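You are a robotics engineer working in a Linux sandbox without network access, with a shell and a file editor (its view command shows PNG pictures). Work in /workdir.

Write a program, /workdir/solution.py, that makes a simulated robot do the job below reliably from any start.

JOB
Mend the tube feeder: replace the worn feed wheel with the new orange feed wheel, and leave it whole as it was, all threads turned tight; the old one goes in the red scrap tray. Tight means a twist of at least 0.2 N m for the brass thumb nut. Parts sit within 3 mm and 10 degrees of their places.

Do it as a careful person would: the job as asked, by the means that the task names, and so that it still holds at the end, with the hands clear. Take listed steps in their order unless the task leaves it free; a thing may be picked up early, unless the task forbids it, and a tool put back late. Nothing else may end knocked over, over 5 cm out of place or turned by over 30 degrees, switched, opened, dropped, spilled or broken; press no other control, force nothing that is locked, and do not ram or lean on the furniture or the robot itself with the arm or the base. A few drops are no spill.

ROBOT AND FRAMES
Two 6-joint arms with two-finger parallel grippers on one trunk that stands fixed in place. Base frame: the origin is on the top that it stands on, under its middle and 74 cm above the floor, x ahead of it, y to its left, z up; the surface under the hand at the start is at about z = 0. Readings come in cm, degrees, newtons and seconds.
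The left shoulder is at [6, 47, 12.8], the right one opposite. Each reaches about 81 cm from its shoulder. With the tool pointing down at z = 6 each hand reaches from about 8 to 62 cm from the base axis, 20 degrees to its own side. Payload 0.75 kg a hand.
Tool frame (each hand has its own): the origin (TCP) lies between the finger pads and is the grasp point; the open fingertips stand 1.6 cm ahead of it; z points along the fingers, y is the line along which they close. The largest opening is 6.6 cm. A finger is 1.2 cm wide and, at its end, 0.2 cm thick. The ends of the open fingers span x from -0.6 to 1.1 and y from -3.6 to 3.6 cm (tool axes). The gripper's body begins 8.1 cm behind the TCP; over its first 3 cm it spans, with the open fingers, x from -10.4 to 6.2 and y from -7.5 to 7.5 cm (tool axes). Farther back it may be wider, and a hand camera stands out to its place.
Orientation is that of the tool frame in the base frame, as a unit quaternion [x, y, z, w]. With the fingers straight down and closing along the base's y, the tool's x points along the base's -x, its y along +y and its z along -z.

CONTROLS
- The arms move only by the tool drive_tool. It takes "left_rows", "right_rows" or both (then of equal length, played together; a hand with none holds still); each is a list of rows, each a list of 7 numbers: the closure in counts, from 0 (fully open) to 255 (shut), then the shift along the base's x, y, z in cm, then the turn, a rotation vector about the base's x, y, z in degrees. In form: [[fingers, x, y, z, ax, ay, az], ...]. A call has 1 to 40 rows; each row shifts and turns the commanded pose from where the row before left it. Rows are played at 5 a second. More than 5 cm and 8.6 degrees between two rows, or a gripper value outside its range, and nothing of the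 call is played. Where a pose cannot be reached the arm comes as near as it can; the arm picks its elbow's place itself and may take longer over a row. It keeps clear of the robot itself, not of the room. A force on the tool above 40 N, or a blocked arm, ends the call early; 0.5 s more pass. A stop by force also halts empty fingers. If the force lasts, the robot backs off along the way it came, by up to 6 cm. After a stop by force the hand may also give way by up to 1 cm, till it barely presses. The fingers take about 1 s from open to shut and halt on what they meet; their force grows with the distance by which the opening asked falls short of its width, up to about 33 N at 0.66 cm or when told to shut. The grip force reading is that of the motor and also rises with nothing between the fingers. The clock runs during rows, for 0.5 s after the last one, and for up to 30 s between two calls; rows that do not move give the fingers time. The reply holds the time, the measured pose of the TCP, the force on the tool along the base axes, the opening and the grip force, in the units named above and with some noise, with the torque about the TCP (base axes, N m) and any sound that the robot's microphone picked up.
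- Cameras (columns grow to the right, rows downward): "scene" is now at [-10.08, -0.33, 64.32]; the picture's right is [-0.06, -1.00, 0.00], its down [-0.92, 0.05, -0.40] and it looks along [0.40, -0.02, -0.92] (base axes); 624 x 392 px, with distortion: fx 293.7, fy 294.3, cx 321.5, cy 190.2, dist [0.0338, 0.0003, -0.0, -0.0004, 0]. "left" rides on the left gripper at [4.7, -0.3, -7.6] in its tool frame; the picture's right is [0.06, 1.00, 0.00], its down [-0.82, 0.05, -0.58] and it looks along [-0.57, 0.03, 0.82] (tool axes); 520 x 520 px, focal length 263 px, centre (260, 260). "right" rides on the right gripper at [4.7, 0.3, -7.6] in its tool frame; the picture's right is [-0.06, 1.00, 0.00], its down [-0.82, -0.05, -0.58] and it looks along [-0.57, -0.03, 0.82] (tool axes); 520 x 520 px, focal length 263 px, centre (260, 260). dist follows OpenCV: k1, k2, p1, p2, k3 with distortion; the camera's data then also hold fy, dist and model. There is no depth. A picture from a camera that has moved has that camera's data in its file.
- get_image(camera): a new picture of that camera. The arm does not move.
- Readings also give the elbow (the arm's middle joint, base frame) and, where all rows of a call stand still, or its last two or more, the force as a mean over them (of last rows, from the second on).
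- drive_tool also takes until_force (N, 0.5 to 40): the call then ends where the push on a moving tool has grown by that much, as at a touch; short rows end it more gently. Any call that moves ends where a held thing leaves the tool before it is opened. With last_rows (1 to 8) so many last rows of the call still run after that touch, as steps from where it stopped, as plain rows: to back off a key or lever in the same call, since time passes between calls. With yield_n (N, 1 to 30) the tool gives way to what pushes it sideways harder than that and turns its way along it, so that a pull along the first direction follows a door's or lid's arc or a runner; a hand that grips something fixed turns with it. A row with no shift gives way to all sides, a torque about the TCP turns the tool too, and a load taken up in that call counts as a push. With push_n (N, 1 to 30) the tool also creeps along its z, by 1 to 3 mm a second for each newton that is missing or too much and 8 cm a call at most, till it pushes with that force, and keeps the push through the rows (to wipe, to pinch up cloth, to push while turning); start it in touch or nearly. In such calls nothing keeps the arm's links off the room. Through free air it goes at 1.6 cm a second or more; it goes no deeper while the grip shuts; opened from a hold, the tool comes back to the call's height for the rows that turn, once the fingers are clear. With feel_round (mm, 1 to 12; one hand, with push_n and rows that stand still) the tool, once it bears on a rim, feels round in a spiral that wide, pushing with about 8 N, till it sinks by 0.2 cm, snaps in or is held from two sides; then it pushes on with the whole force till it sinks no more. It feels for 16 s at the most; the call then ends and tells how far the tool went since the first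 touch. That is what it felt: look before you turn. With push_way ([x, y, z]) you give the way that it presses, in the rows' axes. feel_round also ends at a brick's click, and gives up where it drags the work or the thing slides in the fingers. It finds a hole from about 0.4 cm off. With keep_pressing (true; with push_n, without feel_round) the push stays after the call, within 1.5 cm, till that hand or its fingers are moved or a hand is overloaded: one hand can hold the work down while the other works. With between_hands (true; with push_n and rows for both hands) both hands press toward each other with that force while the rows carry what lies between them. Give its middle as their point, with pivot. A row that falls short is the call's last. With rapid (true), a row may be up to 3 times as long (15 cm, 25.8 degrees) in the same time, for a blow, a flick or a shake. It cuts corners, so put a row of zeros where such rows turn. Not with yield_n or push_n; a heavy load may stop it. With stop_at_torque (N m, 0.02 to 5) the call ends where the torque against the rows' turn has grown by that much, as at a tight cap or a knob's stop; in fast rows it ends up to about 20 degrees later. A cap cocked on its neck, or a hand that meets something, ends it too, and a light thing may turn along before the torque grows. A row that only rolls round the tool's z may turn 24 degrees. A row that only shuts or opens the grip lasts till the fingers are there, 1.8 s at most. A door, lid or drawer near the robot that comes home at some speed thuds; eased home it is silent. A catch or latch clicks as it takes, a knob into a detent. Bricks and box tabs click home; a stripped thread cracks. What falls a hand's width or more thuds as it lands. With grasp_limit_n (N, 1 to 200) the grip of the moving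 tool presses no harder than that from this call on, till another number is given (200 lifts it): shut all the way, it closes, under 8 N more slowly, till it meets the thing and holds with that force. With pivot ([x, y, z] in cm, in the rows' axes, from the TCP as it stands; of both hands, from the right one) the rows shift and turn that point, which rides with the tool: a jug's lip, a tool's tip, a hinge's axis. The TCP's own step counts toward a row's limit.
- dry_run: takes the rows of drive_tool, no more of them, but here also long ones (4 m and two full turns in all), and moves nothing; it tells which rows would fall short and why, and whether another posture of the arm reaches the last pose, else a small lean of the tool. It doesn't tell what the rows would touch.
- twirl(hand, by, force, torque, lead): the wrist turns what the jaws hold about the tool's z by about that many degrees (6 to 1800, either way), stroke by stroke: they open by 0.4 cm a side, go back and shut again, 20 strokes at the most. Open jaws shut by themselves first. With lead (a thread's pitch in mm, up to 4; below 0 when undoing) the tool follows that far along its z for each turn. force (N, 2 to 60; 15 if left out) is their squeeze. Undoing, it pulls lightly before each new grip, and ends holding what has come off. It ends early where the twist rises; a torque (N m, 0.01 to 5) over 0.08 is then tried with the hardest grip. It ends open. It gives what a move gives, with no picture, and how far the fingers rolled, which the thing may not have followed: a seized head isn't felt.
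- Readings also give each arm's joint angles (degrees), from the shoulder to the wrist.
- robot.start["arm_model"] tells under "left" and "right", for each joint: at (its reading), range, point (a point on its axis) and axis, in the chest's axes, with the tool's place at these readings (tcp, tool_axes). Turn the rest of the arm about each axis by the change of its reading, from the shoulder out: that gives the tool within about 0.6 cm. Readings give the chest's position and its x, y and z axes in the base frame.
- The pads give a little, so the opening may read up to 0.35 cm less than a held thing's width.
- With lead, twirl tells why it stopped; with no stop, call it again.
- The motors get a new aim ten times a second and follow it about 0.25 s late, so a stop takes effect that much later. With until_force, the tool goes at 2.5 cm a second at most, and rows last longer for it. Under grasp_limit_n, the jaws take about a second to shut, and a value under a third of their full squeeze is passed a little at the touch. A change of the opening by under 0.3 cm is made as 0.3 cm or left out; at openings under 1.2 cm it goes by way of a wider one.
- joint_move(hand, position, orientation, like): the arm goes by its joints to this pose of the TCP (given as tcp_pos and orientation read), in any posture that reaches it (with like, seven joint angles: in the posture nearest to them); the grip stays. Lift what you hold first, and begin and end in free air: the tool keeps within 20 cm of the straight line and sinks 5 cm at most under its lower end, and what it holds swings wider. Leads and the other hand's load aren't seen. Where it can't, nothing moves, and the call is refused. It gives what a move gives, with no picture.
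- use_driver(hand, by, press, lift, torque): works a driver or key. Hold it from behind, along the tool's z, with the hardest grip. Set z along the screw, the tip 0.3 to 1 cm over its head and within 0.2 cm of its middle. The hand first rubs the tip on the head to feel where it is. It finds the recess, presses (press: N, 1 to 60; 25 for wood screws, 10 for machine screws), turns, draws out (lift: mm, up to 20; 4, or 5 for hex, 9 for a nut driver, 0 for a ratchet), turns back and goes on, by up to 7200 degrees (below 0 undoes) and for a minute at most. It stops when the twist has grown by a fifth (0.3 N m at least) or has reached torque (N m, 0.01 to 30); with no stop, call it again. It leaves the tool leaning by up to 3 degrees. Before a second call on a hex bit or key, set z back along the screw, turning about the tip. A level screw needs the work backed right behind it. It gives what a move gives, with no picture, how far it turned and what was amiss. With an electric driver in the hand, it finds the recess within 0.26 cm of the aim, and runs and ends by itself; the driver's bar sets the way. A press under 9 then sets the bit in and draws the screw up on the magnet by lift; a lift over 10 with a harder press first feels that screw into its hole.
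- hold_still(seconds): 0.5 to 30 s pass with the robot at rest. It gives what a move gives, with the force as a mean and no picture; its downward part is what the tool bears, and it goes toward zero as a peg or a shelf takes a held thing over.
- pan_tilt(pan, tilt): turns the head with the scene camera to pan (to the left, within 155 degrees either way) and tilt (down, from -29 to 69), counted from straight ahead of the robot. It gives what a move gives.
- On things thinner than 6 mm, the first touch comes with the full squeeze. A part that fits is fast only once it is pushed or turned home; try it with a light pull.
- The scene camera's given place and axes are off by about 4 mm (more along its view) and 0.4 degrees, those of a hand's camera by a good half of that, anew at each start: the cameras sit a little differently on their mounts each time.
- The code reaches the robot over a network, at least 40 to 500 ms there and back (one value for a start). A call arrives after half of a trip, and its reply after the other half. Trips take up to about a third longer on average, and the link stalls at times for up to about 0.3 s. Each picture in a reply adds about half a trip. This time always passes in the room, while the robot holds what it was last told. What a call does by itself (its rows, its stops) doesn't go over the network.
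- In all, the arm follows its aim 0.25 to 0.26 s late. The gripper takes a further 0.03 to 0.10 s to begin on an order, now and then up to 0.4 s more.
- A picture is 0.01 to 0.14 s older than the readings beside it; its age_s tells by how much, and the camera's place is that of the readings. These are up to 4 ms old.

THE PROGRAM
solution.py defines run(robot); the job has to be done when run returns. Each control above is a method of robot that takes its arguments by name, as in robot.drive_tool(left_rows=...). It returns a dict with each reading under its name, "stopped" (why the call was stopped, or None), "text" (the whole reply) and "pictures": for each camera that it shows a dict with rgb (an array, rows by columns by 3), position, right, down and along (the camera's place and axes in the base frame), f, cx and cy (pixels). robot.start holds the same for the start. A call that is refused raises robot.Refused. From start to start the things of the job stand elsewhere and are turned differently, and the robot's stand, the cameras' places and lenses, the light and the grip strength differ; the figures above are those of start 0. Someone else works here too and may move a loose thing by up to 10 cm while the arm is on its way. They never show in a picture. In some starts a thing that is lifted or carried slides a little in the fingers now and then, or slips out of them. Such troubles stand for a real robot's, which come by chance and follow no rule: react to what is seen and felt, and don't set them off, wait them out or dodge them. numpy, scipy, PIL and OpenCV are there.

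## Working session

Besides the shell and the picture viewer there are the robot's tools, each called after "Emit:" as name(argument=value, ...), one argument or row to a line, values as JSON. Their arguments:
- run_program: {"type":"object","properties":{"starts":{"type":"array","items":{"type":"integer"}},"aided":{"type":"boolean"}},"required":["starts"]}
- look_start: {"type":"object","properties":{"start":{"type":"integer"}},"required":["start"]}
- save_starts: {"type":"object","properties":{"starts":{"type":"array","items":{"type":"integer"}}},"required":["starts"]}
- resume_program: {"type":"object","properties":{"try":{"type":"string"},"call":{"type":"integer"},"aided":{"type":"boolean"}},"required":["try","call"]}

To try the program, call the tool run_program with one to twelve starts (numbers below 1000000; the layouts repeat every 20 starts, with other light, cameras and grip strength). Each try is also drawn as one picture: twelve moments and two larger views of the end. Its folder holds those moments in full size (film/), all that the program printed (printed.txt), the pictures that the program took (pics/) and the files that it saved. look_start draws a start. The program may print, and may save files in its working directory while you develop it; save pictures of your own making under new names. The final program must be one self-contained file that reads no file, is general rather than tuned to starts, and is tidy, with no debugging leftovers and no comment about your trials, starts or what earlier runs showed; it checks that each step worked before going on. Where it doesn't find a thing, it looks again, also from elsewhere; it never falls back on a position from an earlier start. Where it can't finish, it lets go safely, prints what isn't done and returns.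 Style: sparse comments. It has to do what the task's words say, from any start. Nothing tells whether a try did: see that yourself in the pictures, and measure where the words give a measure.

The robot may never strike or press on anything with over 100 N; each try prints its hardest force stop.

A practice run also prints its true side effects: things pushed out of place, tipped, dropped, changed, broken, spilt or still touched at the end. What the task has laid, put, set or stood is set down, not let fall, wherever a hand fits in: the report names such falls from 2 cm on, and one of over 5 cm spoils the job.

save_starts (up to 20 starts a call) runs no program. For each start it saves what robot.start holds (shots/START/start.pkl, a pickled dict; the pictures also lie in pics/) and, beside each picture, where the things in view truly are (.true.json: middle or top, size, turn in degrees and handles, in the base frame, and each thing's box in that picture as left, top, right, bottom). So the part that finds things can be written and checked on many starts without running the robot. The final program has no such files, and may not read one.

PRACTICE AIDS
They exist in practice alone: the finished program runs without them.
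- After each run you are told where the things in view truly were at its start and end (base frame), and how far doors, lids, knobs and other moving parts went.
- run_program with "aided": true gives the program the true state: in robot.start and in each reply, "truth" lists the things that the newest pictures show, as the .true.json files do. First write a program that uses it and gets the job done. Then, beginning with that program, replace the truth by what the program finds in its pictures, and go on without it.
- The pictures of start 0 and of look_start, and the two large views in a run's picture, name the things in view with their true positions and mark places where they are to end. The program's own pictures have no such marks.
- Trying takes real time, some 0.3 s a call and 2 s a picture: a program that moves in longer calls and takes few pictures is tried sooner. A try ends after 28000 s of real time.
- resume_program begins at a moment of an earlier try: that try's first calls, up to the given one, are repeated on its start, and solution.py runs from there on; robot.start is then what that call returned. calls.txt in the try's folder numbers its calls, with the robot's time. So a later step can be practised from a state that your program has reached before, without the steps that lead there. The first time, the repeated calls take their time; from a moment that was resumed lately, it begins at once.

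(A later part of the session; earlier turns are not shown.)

```bash
cd /workdir; cut -c1-200 runs/010_start9/log.txt | grep -v "pull\|  find" | sed -n 1,330p
```

```text
[4 p0] feeder 0.9 [22.47  4.84  0.  ] 0.2 [-0.04 -0.68] -2.3
[5 p1] leaflet None (array([43.74, -6.19,  0.  ]), 3)
[5 p1] stock scrap tray 1.5 [ 24.36 -21.99   1.62] 1
[5 p1] stock new wheel 1.5 [21.43 28.95  0.96] 20
[6 p2] mount left 0.95 [ 0.16  0.07 -0.23 -0.07 -0.01  0.02]
[7 p2] travel left [22.47  9.84 19.  ] 0 via None 26.4
[9 p3] look left True 0.92 483 [ 0.15 -0.02 -0.16  2.89 -2.97 -4.35] at [-0.09  4.84 18.4 ] 0 O[22.0,29.0,1.0]/-60/0 O[23.0,2.7,6.6]/-90/0 B[23.0,5.0,9.8]/-90/0 N[23.0,13.0,11.3]/-90/0 N[23.0,-3.0,11.
[10 p3] travel left [22.47  8.84 17.  ] -50 via None 18.4
[12 p4] look left True 0.88 411 [-0.02 -0.07 -0.01 -0.05 -0.17 -0.  ] at [-0.18  4.04 16.58] -50 O[22.0,29.0,1.0]/-60/0 O[23.0,2.7,6.6]/-90/0 B[23.0,5.0,9.8]/-90/0 N[23.0,13.0,11.3]/-90/0 N[23.0,-3.0,
[13 p4] travel left [20. 35. 26.] 0 via None 26.0
[15 p5] mount right 0.97 [-0.52  0.17  0.18  0.04  0.01 -0.07]
[16 p5] travel right [22.47 -0.16 19.  ] 0 via None 26.5
[18 p6] look right True 0.91 406 [-0.55 -0.53 -0.03  0.23  2.77  1.02] at [-0.57 -5.52 18.23] 0 O[22.0,29.0,1.0]/-60/0 O[23.0,2.7,6.6]/-90/0 B[23.0,5.0,9.8]/-90/0 N[23.0,13.0,11.3]/-90/0 N[23.0,-3.0,1
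[19 p6] travel right [22.47  0.84 17.  ] 50 via None 18.2
[21 p7] look right True 0.78 358 [-0.02  0.05  0.01  0.03  0.03 -0.14] at [-0.11 -4.22 16.6 ] 50 O[22.0,29.0,1.0]/-60/0 O[23.0,2.7,6.6]/-90/0 B[23.0,5.0,9.8]/-90/0 N[23.0,13.0,11.3]/-90/0 N[23.0,-3.0,
[22 p7] travel right [ 20. -35.  26.] 0 via None 26.0
[23 p7] ==== bring left thumb nut feeder -> table robot 46s real 54s
[24 p8] stock scrap tray 1.5 [ 24.37 -22.     1.62] 1
[24 p8] stock new wheel 1.5 [21.43 28.94  0.96] 20
[25 p8] grasp left thumb nut left 1.7 yaw 0 lean 0
[27 p8] travel left [22.44 12.84 14.45] 0 via None 26.1
[29 p9] look left True 0.94 366 [-0.01  0.04  0.04  0.04 -0.07 -0.  ] at [-0.08  8.04 14.44] 0 O[22.0,29.0,1.0]/-60/0 O[23.0,2.7,6.6]/-90/0 B[23.0,5.0,9.8]/-90/0 N[23.0,13.0,11.3]/-90/0 N[23.0,-3.0,11
[29 p9] spot left thumb nut 0.78 84 [ 0.06 -0.   -0.1  -0.05 -0.21  0.  ]
[30 p10] look left True 0.94 365 [-0.01  0.01 -0.01  0.05 -0.01 -0.  ] at [-0.09  8.05 14.42] 0 O[22.0,29.0,1.0]/-60/0 O[23.0,2.7,6.6]/-90/0 B[23.0,5.0,9.8]/-90/0 N[23.0,13.0,11.3]/-90/0 N[23.0,-3.0,1
[30 p10] spot left thumb nut 0.78 84 [ 0.06 -0.   -0.08 -0.04 -0.22  0.  ]
[32 p11] look left True 0.94 312 [ 0.    0.04 -0.01  0.05  0.1   0.11] at [-0.06  8.   12.5 ] 0 O[22.0,29.0,1.0]/-60/0 S[23.0,7.3,8.4]/-90/0 O[23.0,2.7,6.6]/-90/0 S[23.0,2.7,8.4]/-90/0 B[23.0,5.0,9.8]
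[32 p11] spot left thumb nut 0.74 79 [ 0.05 -0.01 -0.06  0.06 -0.14  0.  ]
[35 p11] undo [0.07 0.1  1.38] 2.7 -0.08025792394334917
[41 p11] undo [0.04 0.09 1.57] 2.68 -0.09302546027102737
[46 p11] undo [0.08 0.09 1.41] 2.7 -0.10450709586536587
[53 p11] undo [0.05 0.02 1.69] 2.68 -0.09753103586055338
[58 p11] undo [0.06 0.16 1.71] 2.66 -0.11316364174117405
[63 p11] undo [ 0.05 -0.05  1.79] 2.7 -0.10138489550506717
[68 p11] undo [ 0.05 -0.07  1.87] 2.68 -0.06941775925805499
[74 p11] undo [0.02 0.02 2.03] 2.7 -0.0794865350053896
[78 p12] held left thumb nut 0.71 51 [-0.1   0.    1.42] change [-0.1   0.    0.17 -0.18 -0.51 -0.  ] 2.7
[78 p12] look left True 0.87 136 [-0.09  0.03  0.03 -0.05 -0.01 -0.07] at [-0.27  8.4  15.21] 86 O[22.0,29.0,1.0]/-60/0 O[23.0,2.7,6.6]/-90/0 B[23.0,5.0,9.8]/-90/0 N[22.8,13.4,13.9]/138/1 N[23.0,-3.0,
[79 p12] lay spot left thumb nut 1.5 [34. 14.  1.] yaw -45
[80 p12] travel left [33.94 14.06  6.92] -45 via None 15.2
[82 p13] held left thumb nut 0.85 60 [-0.08  0.01  1.39] change [ 0.02  0.01 -0.03 -0.08 -0.37  0.  ] 2.7
[82 p13] look left True 0.98 91 [ 0.08  0.16  0.2  -0.5  -0.44  0.11] at [11.44  9.51  7.06] -45 O[22.0,29.0,1.0]/-60/0 O[23.0,2.7,6.6]/-90/0 B[23.0,5.0,9.8]/-90/0 N[34.4,14.4,5.6]/7/1 N[23.0,-3.0,11.
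[82 p13] bare 1.0
[84 p14] held left thumb nut 0.82 59 [-0.08  0.01  1.38] change [ 0.   -0.   -0.01  0.37  0.02  0.01] 2.7
[84 p14] look left True 1.0 46 [ 0.06 -0.    0.04  0.02  0.04 -0.01] at [11.5   9.36  3.46] -45 O[22.0,29.0,1.0]/-60/0 O[23.0,2.7,6.6]/-90/0 B[23.0,5.0,9.8]/-90/0 N[34.4,14.3,2.1]/7/1 N[23.0,-3.0,11.3
[85 p14]   lower 0.74 0.58 0.8 [-0.15  0.16]
[86 p14]   lower 0.44 0.29 0.4 [-0.16  0.13]
[87 p14]   lower 0.14 0.0 5.2 [-0.15  0.16]
[88 p14]   lower -0.16 -0.01 8.5 [-0.14  0.16]
[89 p14]   lower -0.46 -0.02 11.2 [-0.14  0.15]
[93 p15] look left True 1.0 79 [ 0.07  0.07  0.14 -0.74  0.09  0.12] at [11.14  9.85  4.98] -45 O[22.0,29.0,1.0]/-60/0 O[23.0,2.7,6.6]/-90/0 B[23.0,5.0,9.8]/-90/0 N[34.3,14.3,1.0]/7/0 N[23.0,-3.0,11.3
[93 p15] spot left thumb nut [33.82 14.22  1.06] [-0.04  0.06  0.07  0.    0.   -0.  ]
[93 p15] ==== bring right thumb nut feeder -> table robot 186s real 256s
[94 p15] travel left [20. 35. 26.] 0 via None 26.0
[96 p16] stock scrap tray 1.5 [ 24.36 -22.     1.62] 1
[96 p16] stock left thumb nut 1.5 [33.75 14.16  0.97] -45
[96 p16] stock new wheel 1.5 [21.43 28.94  0.97] 20
[97 p16] grasp right thumb nut right 1.7 yaw 0 lean 0
[99 p16] travel right [22.51 -3.16 14.45] 0 via None 26.4
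[101 p17] look right True 0.94 335 [ 0.05 -0.03  0.01  0.08 -0.03 -0.07] at [-0.08 -8.02 14.27] 1 O[22.0,29.0,1.0]/-60/0 O[23.0,2.7,6.6]/-90/0 B[23.0,5.0,9.8]/-90/0 N[34.3,14.3,1.0]/7/0 N[23.0,-3.0,11
[101 p17] spot right thumb nut 0.75 80 [ 0.03  0.   -0.07  0.01 -0.12  0.  ]
[102 p18] look right True 0.93 335 [-0.   -0.01 -0.01  0.03 -0.01 -0.02] at [-0.09 -8.03 14.26] 0 O[22.0,29.0,1.0]/-60/0 O[23.0,2.7,6.6]/-90/0 B[23.0,5.0,9.8]/-90/0 N[34.3,14.3,1.0]/7/0 N[23.0,-3.0,11
[102 p18] spot right thumb nut 0.75 80 [ 0.04  0.   -0.05  0.01 -0.15  0.  ]
[106 p19] look right True 0.95 300 [0.01 0.01 0.01 0.03 0.06 0.12] at [ 0.1  -7.98 12.52] 0 O[22.0,29.0,1.0]/-60/0 O[23.0,2.7,6.6]/-90/0 B[23.0,5.0,9.8]/-90/0 N[34.3,14.3,1.0]/7/0 N[23.0,-3.0,11.3]/-9
[106 p19] spot right thumb nut 0.74 79 [ 0.03 -0.01 -0.06  0.04  0.01  0.  ]
[110 p19] undo [0.09 0.04 1.38] 2.68 -0.08699195815482276
[117 p19] undo [0.05 0.02 1.4 ] 2.68 -0.06964607756313074
[124 p19] undo [0.12 0.06 1.72] 2.7 -0.10083504552976824
[131 p19] undo [ 0.04 -0.02  1.57] 2.68 -0.09313991549366199
[138 p19] undo [ 0.05 -0.01  1.94] 2.68 -0.04955899570703786
[146 p19] undo [0.12 0.06 1.88] 2.7 -0.11311912735719183
[151 p19] undo [0.08 0.03 2.04] 2.68 -0.07895999391937977
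[158 p19] undo [ 0.03 -0.26  2.23] 2.68 -0.0736657725611622
[161 p20] held right thumb nut 0.6 42 [ 0.02 -0.    1.37] change [ 0.02 -0.    0.12  0.89 -0.06  0.  ] 2.68
[161 p20] look right True 0.87 182 [-0.14 -0.04  0.01 -0.1   0.14 -0.05] at [-0.1  -8.36 15.2 ] 220 O[22.0,29.0,1.0]/-60/0 O[23.0,2.7,6.6]/-90/0 B[23.0,5.0,9.8]/-90/0 N[34.3,14.3,1.0]/7/0 N[22.9,-3.3,
[162 p20] lay spot right thumb nut 1.8 [ 34. -10.   1.] yaw 60
[163 p20] travel right [34.03 -9.99  6.87] 60 via None 15.2
[165 p21] held right thumb nut 0.79 55 [ 0.01 -0.01  1.37] change [-0.01 -0.   -0.   -0.96 -0.54 -0.01] 2.68
[165 p21] look right True 0.99 54 [ 0.24 -0.11  0.23  0.25 -0.49 -0.18] at [ 11.63 -14.98   7.28] 61 O[22.0,29.0,1.0]/-60/0 O[23.0,2.7,6.6]/-90/0 B[23.0,5.0,9.8]/-90/0 N[34.3,14.3,1.0]/7/0 N[34.4,-9.9
[165 p21] bare 1.0
[167 p22] held right thumb nut 0.73 51 [ 0.03 -0.01  1.34] change [ 0.02 -0.   -0.03  0.54 -0.02  0.01] 2.68
[167 p22] look right False 1.0 36 [ 0.11 -0.11  0.15 -0.26  0.19  0.  ] at [ 11.68 -15.04   3.7 ] 60 O[22.0,29.0,1.0]/-60/0 O[23.0,2.7,6.6]/-90/0 B[23.0,5.0,9.8]/-90/0 N[34.3,14.3,1.0]/7/0 N[34.4,-10.
[168 p22]   lower 0.9 0.79 0.8 [-0.08 -0.08]
[169 p22]   lower 0.6 0.42 1.5 [-0.05 -0.06]
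[170 p22]   lower 0.3 0.13 1.1 [-0.07 -0.05]
[171 p22]   lower 0.0 0.01 7.3 [-0.03  0.02]
[172 p22]   lower -0.3 0.01 10.1 [-0.03  0.02]
[176 p23] look right False 1.0 38 [ 0.12 -0.1   0.23 -0.24  0.11 -0.06] at [ 11.64 -15.14   5.22] 59 O[22.0,29.0,1.0]/-60/0 O[23.0,2.7,6.6]/-90/0 B[23.0,5.0,9.8]/-90/0 N[34.3,14.3,1.0]/7/0 N[34.4,-9.9
[176 p23] spot right thumb nut [ 33.98 -10.     0.98] [-0.01 -0.03 -0.03  0.    0.   -0.  ]
[176 p23] ==== bring bridge feeder -> table robot 349s real 496s
[177 p23] travel right [ 20. -35.  26.] 0 via None 26.0
[179 p24] stock scrap tray 1.5 [ 24.37 -21.99   1.62] 1
[179 p24] stock left thumb nut 1.5 [33.75 14.16  0.97] -45
[179 p24] stock right thumb nut 1.5 [33.91 -9.99  0.95] 60
[179 p24] stock new wheel 1.5 [21.43 28.94  0.96] 20
[180 p24] grasp bridge left 0.1 yaw -90 lean 0
[182 p24] travel left [22.48  4.59 13.95] -90 via None 26.3
[184 p25] look left True 0.86 223 [ 0.   -0.2  -0.14  0.23  0.15  0.08] at [ 0.03 -0.54 13.7 ] -90 O[22.0,29.0,1.0]/-60/0 O[23.0,2.7,6.6]/-90/0 B[23.0,5.0,9.8]/-90/0 N[34.3,14.3,1.0]/7/0 N[34.4,-9.9,1
[184 p25] spot bridge 0.82 169 [ 0.   -0.03 -0.01 -0.04 -0.05 -0.11]
[186 p26] look left True 0.88 230 [-0.   -0.07 -0.05  0.13  0.12  0.06] at [ 0.08 -0.24 13.78] -90 O[22.0,29.0,1.0]/-60/0 O[23.0,2.7,6.6]/-90/0 B[23.0,5.0,9.8]/-90/0 N[34.3,14.3,1.0]/7/0 N[34.4,-9.9,1
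[186 p26] spot bridge 0.81 170 [ 0.01 -0.04 -0.02 -0.04 -0.07 -0.11]
[188 p27] look left True 0.86 207 [ 0.01  0.02 -0.02 -0.04  0.07 -0.08] at [ 0.02 -0.3  11.05] -90 O[22.0,29.0,1.0]/-60/0 O[23.0,2.7,6.6]/-90/0 B[23.0,5.0,9.8]/-90/0 N[34.3,14.3,1.0]/7/0 N[34.4,-9.9,1
[188 p27] spot bridge 0.82 169 [-0.   -0.06 -0.03  0.02 -0.13  0.  ]
[191 p28] held bridge 0.84 159 [ 0.27 -0.    1.08] change [-0.03 -0.   -0.18  0.07  0.43 -0.1 ] 2.74
[191 p28] look left True 0.94 85 [ 0.05 -0.01  0.01 -0.05  0.39 -0.01] at [ 0.   -0.21 13.49] -90 O[22.0,29.0,1.0]/-60/0 S[23.0,7.3,8.4]/-90/0 O[23.0,2.7,6.6]/-90/0 B[23.0,5.1,12.3]/-90/0 N[34.3,14.3,
[192 p28] lay spot bridge 3.3 [38.  24.   0.5] yaw 0
[193 p28] travel left [38.27 24.    6.09] 0 via None 14.5
[195 p29] held bridge 0.81 153 [0.2  0.   1.26] change [-0.07  0.    0.18  0.2  -0.89 -0.04] 2.74
[195 p29] look left False 0.0 0 [ 0. -0.  0.  0.  0.  0.] at [15.67 19.3   5.95] 0 O[22.0,29.0,1.0]/-60/0 O[23.0,2.7,6.6]/-90/0 B[38.4,24.4,4.8]/-1/0 N[34.3,14.3,1.0]/7/0 N[34.4,-9.9,1.0]/-19/0 W[23.0
[195 p29] bare 1.0
[197 p30] held bridge 0.87 165 [ 0.2  -0.    1.25] change [-0.   -0.   -0.01  0.18  0.06  0.04] 2.74
[197 p30] look left False 0.0 0 [ 0. -0.  0.  0.  0. -0.] at [15.8  19.16  2.96] -1 O[22.0,29.0,1.0]/-60/0 O[23.0,2.7,6.6]/-90/0 B[38.5,24.2,1.8]/-1/1 N[34.3,14.3,1.0]/7/0 N[34.4,-9.9,1.0]/-19/0 W[23.
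[198 p30]   lower 0.91 0.89 -0.1 [-0.1   0.02]
[199 p30]   lower 0.61 0.69 0.3 [ 0.07 -0.07]
[200 p30]   lower 0.31 0.3 0.2 [-0.05 -0.01]
[201 p30]   lower 0.01 -0.01 0.1 [-0.02 -0.05]
[202 p30]   lower -0.29 -0.14 6.4 [ 0.1  -0.14]
[203 p30]   lower -0.59 -0.16 13.4 [ 0.1  -0.14]
[207 p31] look left False 0.0 0 [ 0. -0.  0.  0.  0.  0.] at [15.79 19.2   4.52] 0 O[22.0,29.0,1.0]/-60/0 O[23.0,2.7,6.6]/-90/0 B[38.6,24.1,0.5]/0/0 N[34.3,14.3,1.0]/7/0 N[34.4,-9.9,1.0]/-19/0 W[23.0,
[207 p31] spot bridge [38.13 23.87  0.33] [ 0.02  0.02 -0.02  0.    0.   -0.07]
[207 p31] ==== bring spacer feeder -> table robot 399s real 564s
[208 p31] travel left [20. 35. 26.] 0 via None 26.0
[210 p32] stock scrap tray 1.5 [ 24.37 -21.99   1.62] 1
[210 p32] stock left thumb nut 1.5 [33.76 14.16  0.97] -45
[210 p32] stock right thumb nut 1.5 [ 33.91 -10.     0.95] 60
[210 p32] stock bridge 1.5 [37.95 23.96  0.44] 90
[210 p32] stock new wheel 1.5 [21.43 28.94  0.97] 20
[211 p32] grasp spacer left 1.6 yaw -70 lean 0
[213 p32] travel left [22.55  6.9  13.3 ] -70 via None 26.5
[215 p33] look left True 0.87 221 [ 0.08  0.03  0.05 -0.06  0.5  -0.06] at [-0.04  1.98 13.27] -70 O[22.0,29.0,1.0]/-60/0 S[23.0,7.3,8.4]/-90/0 O[23.0,2.7,6.6]/-90/0 S[23.0,2.7,8.4]/-90/0 B[38.6,24.1,
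[215 p33] spot spacer 0.65 63 [ 0.02 -0.06 -0.07  0.07  0.01  0.  ]
[217 p34] look left True 0.87 204 [ 0.04  0.03  0.01 -0.08  0.4   0.03] at [ 0.02  2.14 12.29] -70 O[22.0,29.0,1.0]/-60/0 S[23.0,7.3,8.4]/-90/0 O[23.0,2.7,6.6]/-90/0 S[23.0,2.7,8.4]/-90/0 B[38.6,24.1,
[217 p34] spot spacer 0.63 61 [ 0.02 -0.05 -0.07 -0.04  0.06  0.  ]
[219 p35] look left True 0.81 154 [ 0.02  0.03 -0.01 -0.05  0.39 -0.02] at [0.21 2.08 9.46] -70 O[22.0,29.0,1.0]/-60/0 S[23.0,7.3,8.4]/-90/0 O[23.0,2.7,6.6]/-90/0 S[23.0,2.7,8.4]/-90/0 B[38.6,24.1,0.5
[219 p35] spot spacer 0.57 55 [ 0.02 -0.04  0.01 -0.04 -0.06  0.  ]
[228 p36] held spacer 0.78 43 [0.05 0.   1.17] change [-0.03  0.    0.08  0.06  1.04  0.  ] 1.86
[228 p36] look left True 0.89 175 [ 0.05 -0.    0.02 -0.17  0.26 -0.09] at [ 0.05  2.23 13.17] -70 O[22.0,29.0,1.0]/-60/0 S[23.0,7.4,12.1]/-90/0 O[23.0,2.7,6.6]/-90/0 S[23.0,2.7,8.4]/-90/0 B[38.6,24.1
[229 p36] lay spot spacer 1.9 [10.  14.   0.8] yaw -85
[230 p36] travel left [10.   13.96  6.47] -85 via None 14.2
[232 p37] held spacer 0.76 41 [0.06 0.01 1.16] change [ 0.01  0.   -0.01  0.01  0.21  0.  ] 1.86
[232 p37] look left True 0.98 66 [-0.11  0.01  0.18 -0.09  0.52 -0.35] at [-12.55   9.03   6.83] -85 O[22.0,29.0,1.0]/-60/0 S[10.6,14.1,5.6]/-106/1 O[23.0,2.7,6.6]/-90/0 S[23.0,2.7,8.4]/-90/0 B[38.6,2
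[232 p37] bare 1.0
[234 p38] held spacer 0.77 42 [0.07 0.01 1.16] change [ 0.01 -0.   -0.01 -0.19  0.29  0.  ] 1.86
[234 p38] look left False 1.0 38 [-0.16  0.13  0.24 -0.26  0.86 -0.42] at [-12.61   9.24   3.27] -85 O[22.0,29.0,1.0]/-60/0 S[10.7,14.3,1.9]/-105/1 O[23.0,2.7,6.6]/-90/0 S[23.0,2.7,8.4]/-90/0 B[38.6,2
[235 p38]   lower 0.77 0.71 1.8 [-0.03  0.02]
[236 p38]   lower 0.47 0.52 2.6 [ 0. -0.]
[237 p38]   lower 0.17 0.22 1.4 [-0.05  0.  ]
[238 p38]   lower -0.13 0.02 5.1 [-0.04  0.04]
[239 p38]   lower -0.43 0.02 13.5 [-0.04  0.03]
[243 p39] look left True 0.88 82 [ 0.   -0.04  0.2   0.27  1.1   0.01] at [-12.47   9.23   5.28] -85 O[22.0,29.0,1.0]/-60/0 S[10.6,14.3,0.8]/-105/0 O[23.0,2.7,6.6]/-90/0 S[23.0,2.7,8.4]/-90/0 B[38.6,2
[243 p39] spot spacer [ 9.92 14.11  0.89] [-0.04  0.06  0.07  0.    0.   -0.  ]
[243 p39] ==== bring worn wheel feeder -> tray robot 453s real 633s
[244 p39] travel left [20. 35. 26.] 0 via None 26.0
[246 p40] stock scrap tray 1.5 [ 24.36 -21.99   1.62] 1
[246 p40] stock left thumb nut 1.5 [33.75 14.16  0.97] -45
[246 p40] stock right thumb nut 1.5 [ 33.91 -10.     0.95] 60
[246 p40] stock bridge 1.5 [37.95 23.95  0.44] 90
[246 p40] stock spacer 1.5 [ 9.7  13.92  0.8 ] -15
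[246 p40] stock new wheel 1.5 [21.43 28.95  0.96] 40
[247 p40] grasp worn wheel right 8.1 yaw 90 lean 10
[249 p40] travel right [22.46  7.19 13.53] 90 via None 26.6
[251 p41] look right True 0.9 168 [-0.09  0.12 -0.09 -0.21  0.23 -0.02] at [ 0.11  2.27 13.09] 89 O[22.0,29.0,1.0]/-60/0 S[10.6,14.3,0.8]/-105/0 O[23.0,2.7,6.6]/-90/0 S[23.0,2.7,8.4]/-90/0 B[38.6,24.1
[251 p41] spot worn wheel 0.79 122 [ 0.02  0.03 -0.    0.24  0.04 -0.  ]
[254 p42] look right True 0.88 161 [0.   0.02 0.04 0.08 0.15 0.04] at [-0.13  2.31 12.4 ] 91 O[22.0,29.0,1.0]/-60/0 S[10.6,14.3,0.8]/-105/0 O[23.0,2.7,6.6]/-90/0 S[23.0,2.7,8.4]/-90/0 B[38.6,24.1,0.5]
[254 p42] spot worn wheel 0.74 113 [ 0.02  0.02 -0.03  0.01  0.14  0.  ]
[257 p43] look right True 0.76 119 [ 0.03 -0.03 -0.02 -0.08 -0.02  0.16] at [0.03 2.3  7.61] 91 O[22.0,29.0,1.0]/-60/0 S[10.6,14.3,0.8]/-105/0 O[23.0,2.7,6.6]/-90/0 S[23.0,2.7,8.4]/-90/0 B[38.6,24.1,0
[257 p43] spot worn wheel 0.59 90 [ 0.    0.03  0.01 -0.83  0.17  0.  ]
< truncated lines 168-178 >
[271 p46]   lower 0.1 0.13 6.1 [-0.    0.05]
[272 p46]   lower -0.2 0.11 13.8 [0.08 0.17]
[276 p47] look right False 0.0 0 [ 0. -0.  0. -0. -0.  0.] at [  2.35 -26.83   5.55] 45 O[22.0,29.0,1.0]/-60/0 S[10.6,14.3,0.8]/-105/0 O[23.0,2.7,6.6]/-90/0 S[23.0,2.7,8.4]/-90/0 B[38.6,24.1,0.5]/0/0 
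[276 p47] in tray 0.58 [ 24.8  -22.07   1.49] 1.0
[276 p47] ==== bring new wheel table -> feeder robot 507s real 701s
[277 p47] travel right [ 20. -35.  26.] 0 via None 26.0
[279 p48] stock scrap tray 1.5 [ 24.5  -22.03   1.57] 1
[279 p48] stock left thumb nut 1.5 [33.75 14.16  0.96] -45
[279 p48] stock right thumb nut 1.5 [33.91 -9.99  0.95] 60
[279 p48] stock bridge 1.5 [37.95 23.95  0.45] 90
[279 p48] stock spacer 1.5 [ 9.71 13.92  0.8 ] -15
[279 p48] stock new wheel 1.5 [21.43 28.94  0.96] 20
[280 p48] grasp new wheel left 2.8 yaw -70 lean 0
[282 p48] travel left [21.51 28.71  6.5 ] -70 via None 26.2
[284 p49] look left True 0.71 247 [-0.06  0.14 -0.04 -0.03  0.04 -0.24] at [-1.11 24.09  6.5 ] -70 O[22.0,29.0,1.0]/-60/0 S[10.6,14.3,0.8]/-105/0 O[23.0,2.7,6.6]/-90/0 S[23.0,2.7,8.4]/-90/0 B[38.6,24.
[284 p49] spot new wheel [21.32 28.99  1.08] [-0.1   0.05  0.08  0.    0.    8.52]
[286 p50] look left True 0.71 122 [-0.14  0.07  0.44  1.23  0.14  0.47] at [-1.1  24.02  6.  ] -62 O[22.0,29.0,1.0]/-60/0 S[10.6,14.3,0.8]/-105/0 O[23.0,2.7,6.6]/-90/0 S[23.0,2.7,8.4]/-90/0 B[38.6,24.
[286 p50] spot new wheel [21.33 29.01  1.15] [0.   0.01 0.07 0.   0.   2.93]
[288 p51] look left True 0.81 82 [ 0.11  0.31  0.09  0.04  0.28 -0.67] at [-0.95 24.27  2.27] -59 O[22.0,29.0,1.0]/-60/0 S[10.6,14.3,0.8]/-105/0 O[23.0,2.7,6.6]/-90/0 S[23.0,2.7,8.4]/-90/0 B[38.6,24.1
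[288 p51] spot new wheel [21.31 29.08  1.19] [-0.02  0.07  0.04  0.    0.    1.  ]
[292 p52] held new wheel 0.75 117 [0.36 0.   1.04] change [ 0.09  0.   -0.03 -0.18 -0.29  2.1 ] 4.26
[292 p52] look left True 0.86 84 [-0.59 -0.11  0.31  1.26 -1.61  1.4 ] at [-1.63 23.99  6.97] -57 O[21.9,29.2,5.4]/-60/0 S[10.6,14.3,0.8]/-105/0 O[23.0,2.7,6.6]/-90/0 S[23.0,2.7,8.4]/-90/0 B[38.6,24.1
[294 p52] travel left [22.48  6.78 13.45] -87 via None 15.4
[296 p53] held new wheel 0.73 113 [ 0.35 -0.    1.05] change [-0.01 -0.    0.01  0.3  -0.31  0.38] 4.26
[296 p53] look left True 0.88 142 [ 0.11 -0.11 -0.18 -0.23 -0.3   0.17] at [ 0.16  1.87 12.82] -87 O[23.2,7.2,11.7]/-90/1 S[10.6,14.3,0.8]/-105/0 O[23.0,2.7,6.6]/-90/0 S[23.0,2.7,8.4]/-90/0 B[38.6,24.
[299 p54] held new wheel 0.72 111 [ 0.35 -0.    1.06] change [-0.01  0.    0.01 -0.03  0.07  0.07] 4.26
[299 p54] look left True 0.89 159 [ 0.01 -0.04 -0.   -0.25  0.01  0.06] at [ 0.05  1.98 13.18] -87 O[23.0,7.3,12.0]/-90/2 S[10.6,14.3,0.8]/-105/0 O[23.0,2.7,6.6]/-90/0 S[23.0,2.7,8.4]/-90/0 B[38.6,24.
[302 p55] held new wheel 0.72 111 [ 0.35 -0.    1.06] change [ 0.   -0.   -0.    0.03 -0.02 -0.05] 4.26
[302 p55] look left True 0.87 150 [-0.02  0.04 -0.01 -0.07 -0.16 -0.02] at [-0.04  1.96 12.67] -87 O[23.0,7.3,11.5]/-90/1 S[10.6,14.3,0.8]/-105/0 O[23.0,2.7,6.6]/-90/0 S[23.0,2.7,8.4]/-90/0 B[38.6,24.
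[303 p55]   lower 4.62 4.72 2.2 [-0.06  0.1 ]
[304 p55]   lower 4.22 4.28 1.7 [-0.08  0.04]
[305 p55]   lower 3.82 3.93 1.4 [-0.06  0.06]
[306 p55]   lower 3.42 3.46 1.9 [-0.07  0.12]
[307 p55]   lower 3.02 3.09 1.6 [-0.04  0.1 ]
[308 p55]   lower 2.62 2.78 1.0 [-0.04  0.07]
[309 p55]   lower 2.22 2.34 2.6 [-0.07  0.08]
[310 p55]   lower 1.82 1.89 0.9 [-0.03  0.07]
[311 p55]   lower 1.42 1.54 2.0 [-0.01  0.04]
[312 p55]   lower 1.02 1.14 2.2 [-0.03  0.03]
[313 p55]   lower 0.62 0.76 2.2 [-0.01  0.02]
[314 p55]   lower 0.22 0.32 1.5 [-0.04  0.02]
[315 p55]   lower -0.18 0.11 9.2 [-0.06  0.01]
[315 p55] seat new wheel (0, 0) 0.11
[316 p56] held new wheel 0.65 100 [ 0.35 -0.    1.04] change [ 0.   -0.   -0.02  0.12 -0.06 -0.28] 4.26
[316 p56] look left True 0.79 156 [ 0.05 -0.04 -0.02 -0.11 -0.08  0.04] at [0.   1.92 7.75] -87 O[23.0,7.3,6.6]/-90/1 S[10.6,14.3,0.8]/-105/0 O[23.0,2.7,6.6]/-90/0 S[23.0,2.7,8.4]/-90/0 B[38.6,24.1,0.
[316 p56] seated? [-0.02 -0.02  0.11 -0.4  -0.05  0.25]
[320 p57] look left True 0.85 218 [-0.02  0.01  0.   -0.11 -0.11  0.01] at [-0.13  2.18 10.72] -87 O[23.0,7.3,6.6]/-90/0 S[10.6,14.3,0.8]/-105/0 O[23.0,2.7,6.6]/-90/0 S[23.0,2.7,8.4]/-90/0 B[38.6,24.1
[320 p57] check new wheel 0.75 141 [ 0.   -0.01 -0.03 -0.54  0.04 -0.01]
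[320 p57] ==== bring spacer table -> feeder robot 573s real 779s
[321 p57] travel left [20. 35. 26.] 0 via None 26.0
[323 p58] stock scrap tray 1.5 [ 24.5  -22.03   1.57] 1
[323 p58] stock left thumb nut 1.5 [33.75 14.16  0.97] -45
[323 p58] stock right thumb nut 1.5 [ 33.91 -10.     0.95] 60
[323 p58] stock bridge 1.5 [37.94 23.96  0.45] 90
[323 p58] stock spacer 1.5 [ 9.7  13.91  0.8 ] -15
[324 p58] grasp spacer left 1.6 yaw -85 lean 0
[326 p58] travel left [ 9.72 13.66  6.4 ] -85 via None 26.5
[328 p59] look left True 0.89 94 [ 0.05  0.01  0.1  -0.07  0.78  0.07] at [-12.59   8.91   6.66] -85 O[23.0,7.3,6.6]/-90/0 S[10.6,14.3,0.8]/-105/0 O[23.0,2.7,6.6]/-90/0 S[23.0,2.7,8.4]/-90/0 B[38.6,24
[328 p59] spot spacer [ 9.92 14.1   0.9 ] [0.22 0.19 0.1  0.   0.   0.  ]
[330 p60] look left True 0.88 89 [ 0.08 -0.01  0.14  0.03  1.02 -0.05] at [-12.4    8.95   5.65] -85 O[23.0,7.3,6.6]/-90/0 S[10.6,14.3,0.8]/-105/0 O[23.0,2.7,6.6]/-90/0 S[23.0,2.7,8.4]/-90/0 B[38.6,24
[330 p60] spot spacer [ 9.92 14.1   0.88] [-0.   -0.01 -0.02  0.    0.   -0.  ]
[332 p61] look left True 0.85 59 [-0.12 -0.02  0.22  0.34  0.91  0.26] at [-12.58   8.9    2.19] -86 O[23.0,7.3,6.6]/-90/0 S[10.6,14.3,0.8]/-105/0 O[23.0,2.7,6.6]/-90/0 S[23.0,2.7,8.4]/-90/0 B[38.6,24
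[332 p61] spot spacer [ 9.9  14.11  0.9 ] [-0.03  0.01  0.02  0.    0.    0.  ]
[337 p62] held spacer 0.73 41 [0.35 0.   1.33] change [0.03 0.   0.14 0.15 1.09 0.  ] 1.86
[337 p62] look left True 0.98 64 [ 0.02  0.09  0.12 -0.22  0.19 -0.33] at [-12.59   9.01   6.73] -85 O[23.0,7.3,6.6]/-90/0 S[10.5,14.4,5.3]/-105/0 O[23.0,2.7,6.6]/-90/0 S[23.0,2.7,8.4]/-90/0 B[38.6,24
[339 p62] travel left [22.57  6.83 13.54] -70 via None 14.5
[341 p63] held spacer 0.8 44 [0.34 0.01 1.36] change [-0.01  0.    0.03  0.38  0.04 -0.01] 1.86
[341 p63] look left True 0.88 167 [ 0.06  0.03 -0.05 -0.08  0.07 -0.17] at [ 0.14  2.   13.35] -70 O[23.0,7.3,6.6]/-90/0 S[23.0,7.4,12.1]/-90/1 O[23.0,2.7,6.6]/-90/0 S[23.0,2.7,8.4]/-90/0 B[38.6,24.1,
[342 p64] held spacer 0.8 44 [0.33 0.01 1.37] change [-0.    0.    0.01  0.05  0.06 -0.  ] 1.86
[342 p64] look left True 0.87 166 [ 0.01  0.02 -0.02 -0.02  0.04 -0.04] at [ 0.14  2.01 13.34] -70 O[23.0,7.3,6.6]/-90/0 S[23.0,7.4,12.0]/-90/1 O[23.0,2.7,6.6]/-90/0 S[23.0,2.7,8.4]/-90/0 B[38.6,24.1,
[348 p65] held spacer 0.78 43 [0.33 0.01 1.37] change [-0.    0.    0.01  0.17  0.07 -0.  ] 1.86
[348 p65] look left True 0.91 170 [ 0.01 -0.02  0.01 -0.13  0.08  0.05] at [ 0.07  1.96 12.81] -70 O[23.0,7.3,6.6]/-90/0 S[22.9,7.3,11.5]/-90/1 O[23.0,2.7,6.6]/-90/0 S[23.0,2.7,8.4]/-90/0 B[38.6,24.1,
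[349 p65]   lower 2.63 2.67 1.4 [0.02 0.02]
[350 p65]   lower 2.23 2.34 3.2 [ 0.03 -0.04]
[351 p65]   lower 1.83 1.94 2.7 [ 0.04 -0.06]
[352 p65]   lower 1.43 1.54 2.0 [ 0.04 -0.07]
[353 p65]   lower 1.03 1.22 3.0 [ 0.01 -0.05]
[354 p65]   lower 0.63 0.81 2.7 [ 0.06 -0.07]
[355 p65]   lower 0.23 0.47 2.9 [ 0.04 -0.07]
[356 p65]   lower -0.17 0.03 2.2 [ 0.06 -0.06]
[357 p65]   lower -0.5 -0.05 10.6 [ 0.02 -0.07]
[357 p65] seat spacer (0, 0) -0.05
[358 p66] held spacer 0.52 28 [0.39 0.   1.25] change [ 0.06 -0.   -0.13 -0.09 -1.17 -0.02] 1.86
[358 p66] look left True 0.83 137 [ 0.02 -0.01 -0.    0.06  0.14  0.22] at [0.1  1.94 9.73] -70 O[23.0,7.3,6.6]/-90/0 S[23.0,7.3,8.4]/-90/2 O[23.0,2.7,6.6]/-90/0 S[23.0,2.7,8.4]/-90/0 B[38.6,24.1,0.5]
[358 p66] seated? [ 0.01 -0.01  0.07 -1.42 -0.93  0.08]
[362 p67] look left True 0.87 197 [ 0.01 -0.03  0.03  0.04  0.01  0.  ] at [ 0.06  2.02 12.7 ] -70 O[23.0,7.3,6.6]/-90/0 S[23.0,7.3,8.4]/-90/0 O[23.0,2.7,6.6]/-90/0 S[23.0,2.7,8.4]/-90/0 B[38.6,24.1,0
[362 p67] check spacer 0.79 76 [ 0.01 -0.04  0.   -0.11  0.09  0.  ]
[362 p67] ==== bring bridge table -> feeder robot 636s real 860s
[363 p67] travel left [20. 35. 26.] 0 via None 26.0
[365 p68] stock scrap tray 1.5 [ 24.5  -22.04   1.56] 1
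[365 p68] stock left thumb nut 1.5 [33.75 14.15  0.97] -45
[365 p68] stock right thumb nut 1.5 [ 33.91 -10.     0.95] 60
[365 p68] stock bridge 1.5 [37.94 23.95  0.45] 90
[366 p68] grasp bridge left 0.2 yaw 0 lean 0
[368 p68] travel left [38.19 23.95  6.25] 0 via None 26.5
[370 p69] look left False 0.0 0 [ 0. -0.  0. -0.  0. -0.] at [15.73 19.25  6.39] 0 O[23.0,7.3,6.6]/-90/0 S[23.0,7.3,8.4]/-90/0 O[23.0,2.7,6.6]/-90/0 S[23.0,2.7,8.4]/-90/0 B[38.6,24.1,0.5]/0/0 N[34.3,1
[370 p69] spot bridge [38.19 24.01  0.39] [ 0.25  0.06 -0.11  0.    0.    0.19]
[374 p70] look left False 0.0 0 [ 0. -0.  0. -0.  0. -0.] at [15.98 19.21  5.14] 0 O[23.0,7.3,6.6]/-90/0 S[23.0,7.3,8.4]/-90/0 O[23.0,2.7,6.6]/-90/0 S[23.0,2.7,8.4]/-90/0 B[38.6,24.1,0.5]/0/0 N[34.3,1
[374 p70] spot bridge [38.16 24.    0.4 ] [-0.04 -0.01  0.01  0.    0.    0.02]
[376 p71] look left False 0.0 0 [ 0. -0.  0. -0.  0. -0.] at [15.96 19.09  1.64] 0 O[23.0,7.3,6.6]/-90/0 S[23.0,7.3,8.4]/-90/0 O[23.0,2.7,6.6]/-90/0 S[23.0,2.7,8.4]/-90/0 B[38.6,24.1,0.5]/0/0 N[34.3,1
[376 p71] spot bridge [38.17 24.01  0.45] [0.01 0.01 0.05 0.   0.   0.01]
[380 p72] held bridge 0.81 152 [0.27 0.   1.19] change [ 0.01  0.    0.05  0.41 -0.21 -0.09] 2.74
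[380 p72] look left False 0.0 0 [ 0. -0.  0. -0. -0. -0.] at [16.03 19.16  5.9 ] 0 O[23.0,7.3,6.6]/-90/0 S[23.0,7.3,8.4]/-90/0 O[23.0,2.7,6.6]/-90/0 S[23.0,2.7,8.4]/-90/0 B[38.6,24.1,4.8]/0/0 N[34.3,1
[382 p72] travel left [22.45  4.56 13.89] -90 via None 14.9
[384 p73] held bridge 0.84 157 [ 0.31 -0.02  1.11] change [ 0.04 -0.02 -0.08  0.25  0.32 -0.11] 2.74
[384 p73] look left True 0.93 87 [-0.05 -0.01 -0.04  0.22 -0.1  -0.05] at [-0.17 -0.49 13.78] -90 O[23.0,7.3,6.6]/-90/0 S[23.0,7.3,8.4]/-90/0 O[23.0,2.7,6.6]/-90/0 S[23.0,2.7,8.4]/-90/0 B[22.8,4.9,12.
[386 p74] held bridge 0.83 155 [0.3  0.02 1.13] change [-0.01  0.04  0.02 -0.85 -0.06  0.3 ] 2.74
[386 p74] look left True 0.95 87 [-0.02 -0.02 -0.02  0.05 -0.03 -0.  ] at [ 0.07 -0.24 13.35] -90 O[23.0,7.3,6.6]/-90/0 S[23.0,7.3,8.4]/-90/0 O[23.0,2.7,6.6]/-90/0 S[23.0,2.7,8.4]/-90/0 B[23.1,5.1,12.
[391 p75] held bridge 0.83 155 [0.3  0.02 1.13] change [-0.   -0.    0.   -0.04  0.01  0.01] 2.74
[391 p75] look left True 0.96 86 [-0.01 -0.03 -0.03  0.17 -0.15  0.04] at [-0.07 -0.36 13.15] -90 O[23.0,7.3,6.6]/-90/0 S[23.0,7.3,8.4]/-90/0 O[23.0,2.7,6.6]/-90/0 S[23.0,2.7,8.4]/-90/0 B[22.9,5.0,12.
[392 p75]   lower 1.84 1.94 1.1 [ 0.03 -0.03]
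[393 p75]   lower 1.44 1.62 2.1 [ 0.01 -0.07]
[394 p75]   lower 1.04 1.15 0.7 [ 0.07 -0.05]
[395 p75]   lower 0.64 0.76 1.5 [ 0.02 -0.07]
[396 p75]   lower 0.24 0.32 0.8 [ 0.03 -0.08]
[397 p75]   lower -0.16 -0.03 3.7 [ 0.06 -0.12]
[398 p75]   lower -0.5 -0.04 11.5 [ 0.06 -0.12]
[398 p75] seat bridge (0, 0) -0.04
[399 p76] held bridge 0.84 157 [0.3  0.02 1.13] change [ 0.    0.   -0.   -0.63 -0.07 -0.02] 2.74
[399 p76] look left True 0.9 77 [-0.05  0.02  0.01  0.12 -0.33  0.07] at [-0.02 -0.4  10.9 ] -90 O[23.0,7.3,6.6]/-90/0 S[23.0,7.3,8.4]/-90/0 O[23.0,2.7,6.6]/-90/0 S[23.0,2.7,8.4]/-90/0 B[23.0,4.9,9.8]
[399 p76] seated? [ 0.05 -0.1  -0.03 -0.17 -0.87 -0.08]
[403 p77] look left False 0.59 131 [-0.05 -0.04  0.02  0.07 -0.4   0.03] at [ 0.02 -0.58 13.87] -90 O[23.0,7.3,6.6]/-90/0 S[23.0,7.3,8.4]/-90/0 O[23.0,2.7,6.6]/-90/0 S[23.0,2.7,8.4]/-90/0 B[23.0,4.9,9
[404 p78] look left False 0.59 131 [-0.03 -0.05  0.04  0.04 -0.34  0.04] at [ 0.04 -0.59 13.89] -90 O[23.0,7.3,6.6]/-90/0 S[23.0,7.3,8.4]/-90/0 O[23.0,2.7,6.6]/-90/0 S[23.0,2.7,8.4]/-90/0 B[23.0,4.9,9
[404 p78] TROUBLE the left camera doesn't show the feeder clearly O[23.0,7.3,6.6]/-90/0 S[23.0,7.3,8.4]/-90/0 O[23.0,2.7,6.6]/-90/0 S[23.0,2.7,8.4]/-90/0 B[23.0,4.9,9.8]/-90/0 N[34.3,14.3,1.0]/7/0 N[3
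[404 p78] ==== bring bridge pin -> feeder robot 697s real 936s
[405 p78] travel left [20. 35. 26.] 0 via None 26.0
[407 p79] stock scrap tray 1.5 [ 24.5  -22.03   1.56] 1
[407 p79] stock left thumb nut 1.5 [33.75 14.16  0.97] -45
[407 p79] stock right thumb nut 1.5 [ 33.91 -10.     0.95] 60
[408 p79] grasp bridge left 0.3 yaw -90 lean 0
[410 p79] travel left [22.53  4.49 13.92] -90 via None 26.5
[412 p80] look left True 0.6 133 [-0.05 -0.04  0.    0.13 -0.36 -0.08] at [ 0.26 -0.32 14.  ] -89 O[23.0,7.3,6.6]/-90/0 O[23.0,2.7,6.6]/-90/0 B[23.0,4.9,9.8]/-90/0 N[34.3,14.3,1.0]/7/0 N[34.4,-9.9,1.0
[412 p80] spot bridge 0.83 175 [ 0.05 -0.09 -0.04 -0.17  0.01  0.07]
[414 p81] look left True 0.61 135 [-0.04 -0.02  0.    0.12 -0.36 -0.02] at [-0.04 -0.26 13.77] -90 O[23.0,7.3,6.6]/-90/0 O[23.0,2.7,6.6]/-90/0 B[23.0,4.9,9.8]/-90/0 N[34.3,14.3,1.0]/7/0 N[34.4,-9.9,1.
[414 p81] spot bridge 0.83 174 [ 0.04 -0.1  -0.03 -0.07  0.03  0.02]
[416 p82] look left False 0.56 117 [-0.03  0.03 -0.01 -0.03 -0.37 -0.06] at [-0.06 -0.4  11.18] -90 O[23.0,7.3,6.6]/-90/0 O[23.0,2.7,6.6]/-90/0 B[23.0,4.9,9.8]/-90/0 N[34.3,14.3,1.0]/7/0 N[34.4,-9.9,1
[417 p83] look left False 0.55 115 [-0.04  0.03 -0.02 -0.   -0.4  -0.06] at [-0.07 -0.4  11.17] -90 O[23.0,7.3,6.6]/-90/0 O[23.0,2.7,6.6]/-90/0 B[23.0,4.9,9.8]/-90/0 N[34.3,14.3,1.0]/7/0 N[34.4,-9.9,1
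[417 p83] TROUBLE the left camera doesn't show the feeder clearly O[23.0,7.3,6.6]/-90/0 O[23.0,2.7,6.6]/-90/0 B[23.0,4.9,9.8]/-90/0 N[34.3,14.3,1.0]/7/0 N[34.4,-9.9,1.0]/-19/0 W[25.2,-21.8,1.4]/-137/0
[417 p83] ==== bring bridge pin -> feeder robot 718s real 956s
[418 p83] travel left [20. 35. 26.] 0 via None 26.0
[420 p84] stock scrap tray 1.5 [ 24.5  -22.03   1.56] 1
[420 p84] stock left thumb nut 1.5 [33.76 14.16  0.96] -45
[420 p84] stock right thumb nut 1.5 [ 33.91 -10.     0.95] 60
[421 p84] grasp bridge left 0.3 yaw -90 lean 0
[423 p84] travel left [22.52  4.49 13.92] -90 via None 26.3
[425 p85] look left True 0.61 135 [-0.03 -0.01 -0.    0.14 -0.17  0.13] at [-0.18 -0.4  13.88] -90 O[23.0,7.3,6.6]/-90/0 O[23.0,2.7,6.6]/-90/0 B[23.0,4.9,9.8]/-90/0 N[34.3,14.3,1.0]/7/0 N[34.4,-9.9,1.
[425 p85] spot bridge 0.83 173 [ 0.04 -0.1  -0.02 -0.06 -0.01 -0.09]
[428 p86] look left True 0.61 135 [-0.05 -0.03  0.02  0.11 -0.26  0.11] at [ 0.04 -0.28 13.78] -90 O[23.0,7.3,6.6]/-90/0 O[23.0,2.7,6.6]/-90/0 B[23.0,4.9,9.8]/-90/0 N[34.3,14.3,1.0]/7/0 N[34.4,-9.9,1.
[428 p86] spot bridge 0.83 174 [ 0.05 -0.09 -0.05 -0.14 -0.01 -0.08]
[430 p87] look left False 0.56 117 [-0.06  0.04 -0.04 -0.06 -0.3   0.04] at [ 0.07 -0.35 11.14] -90 O[23.0,7.3,6.6]/-90/0 O[23.0,2.7,6.6]/-90/0 B[23.0,4.9,9.8]/-90/0 N[34.3,14.3,1.0]/7/0 N[34.4,-9.9,1
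[431 p88] look left False 0.57 118 [-0.07  0.05 -0.06 -0.04 -0.3   0.03] at [ 0.06 -0.34 11.13] -90 O[23.0,7.3,6.6]/-90/0 O[23.0,2.7,6.6]/-90/0 B[23.0,4.9,9.8]/-90/0 N[34.3,14.3,1.0]/7/0 N[34.4,-9.9,1
[431 p88] TROUBLE the left camera doesn't show the feeder clearly O[23.0,7.3,6.6]/-90/0 O[23.0,2.7,6.6]/-90/0 B[23.0,4.9,9.8]/-90/0 N[34.3,14.3,1.0]/7/0 N[34.4,-9.9,1.0]/-19/0 W[25.2,-21.8,1.4]/-137/0
[431 p88] ==== bring bridge pin -> feeder robot 740s real 977s
```

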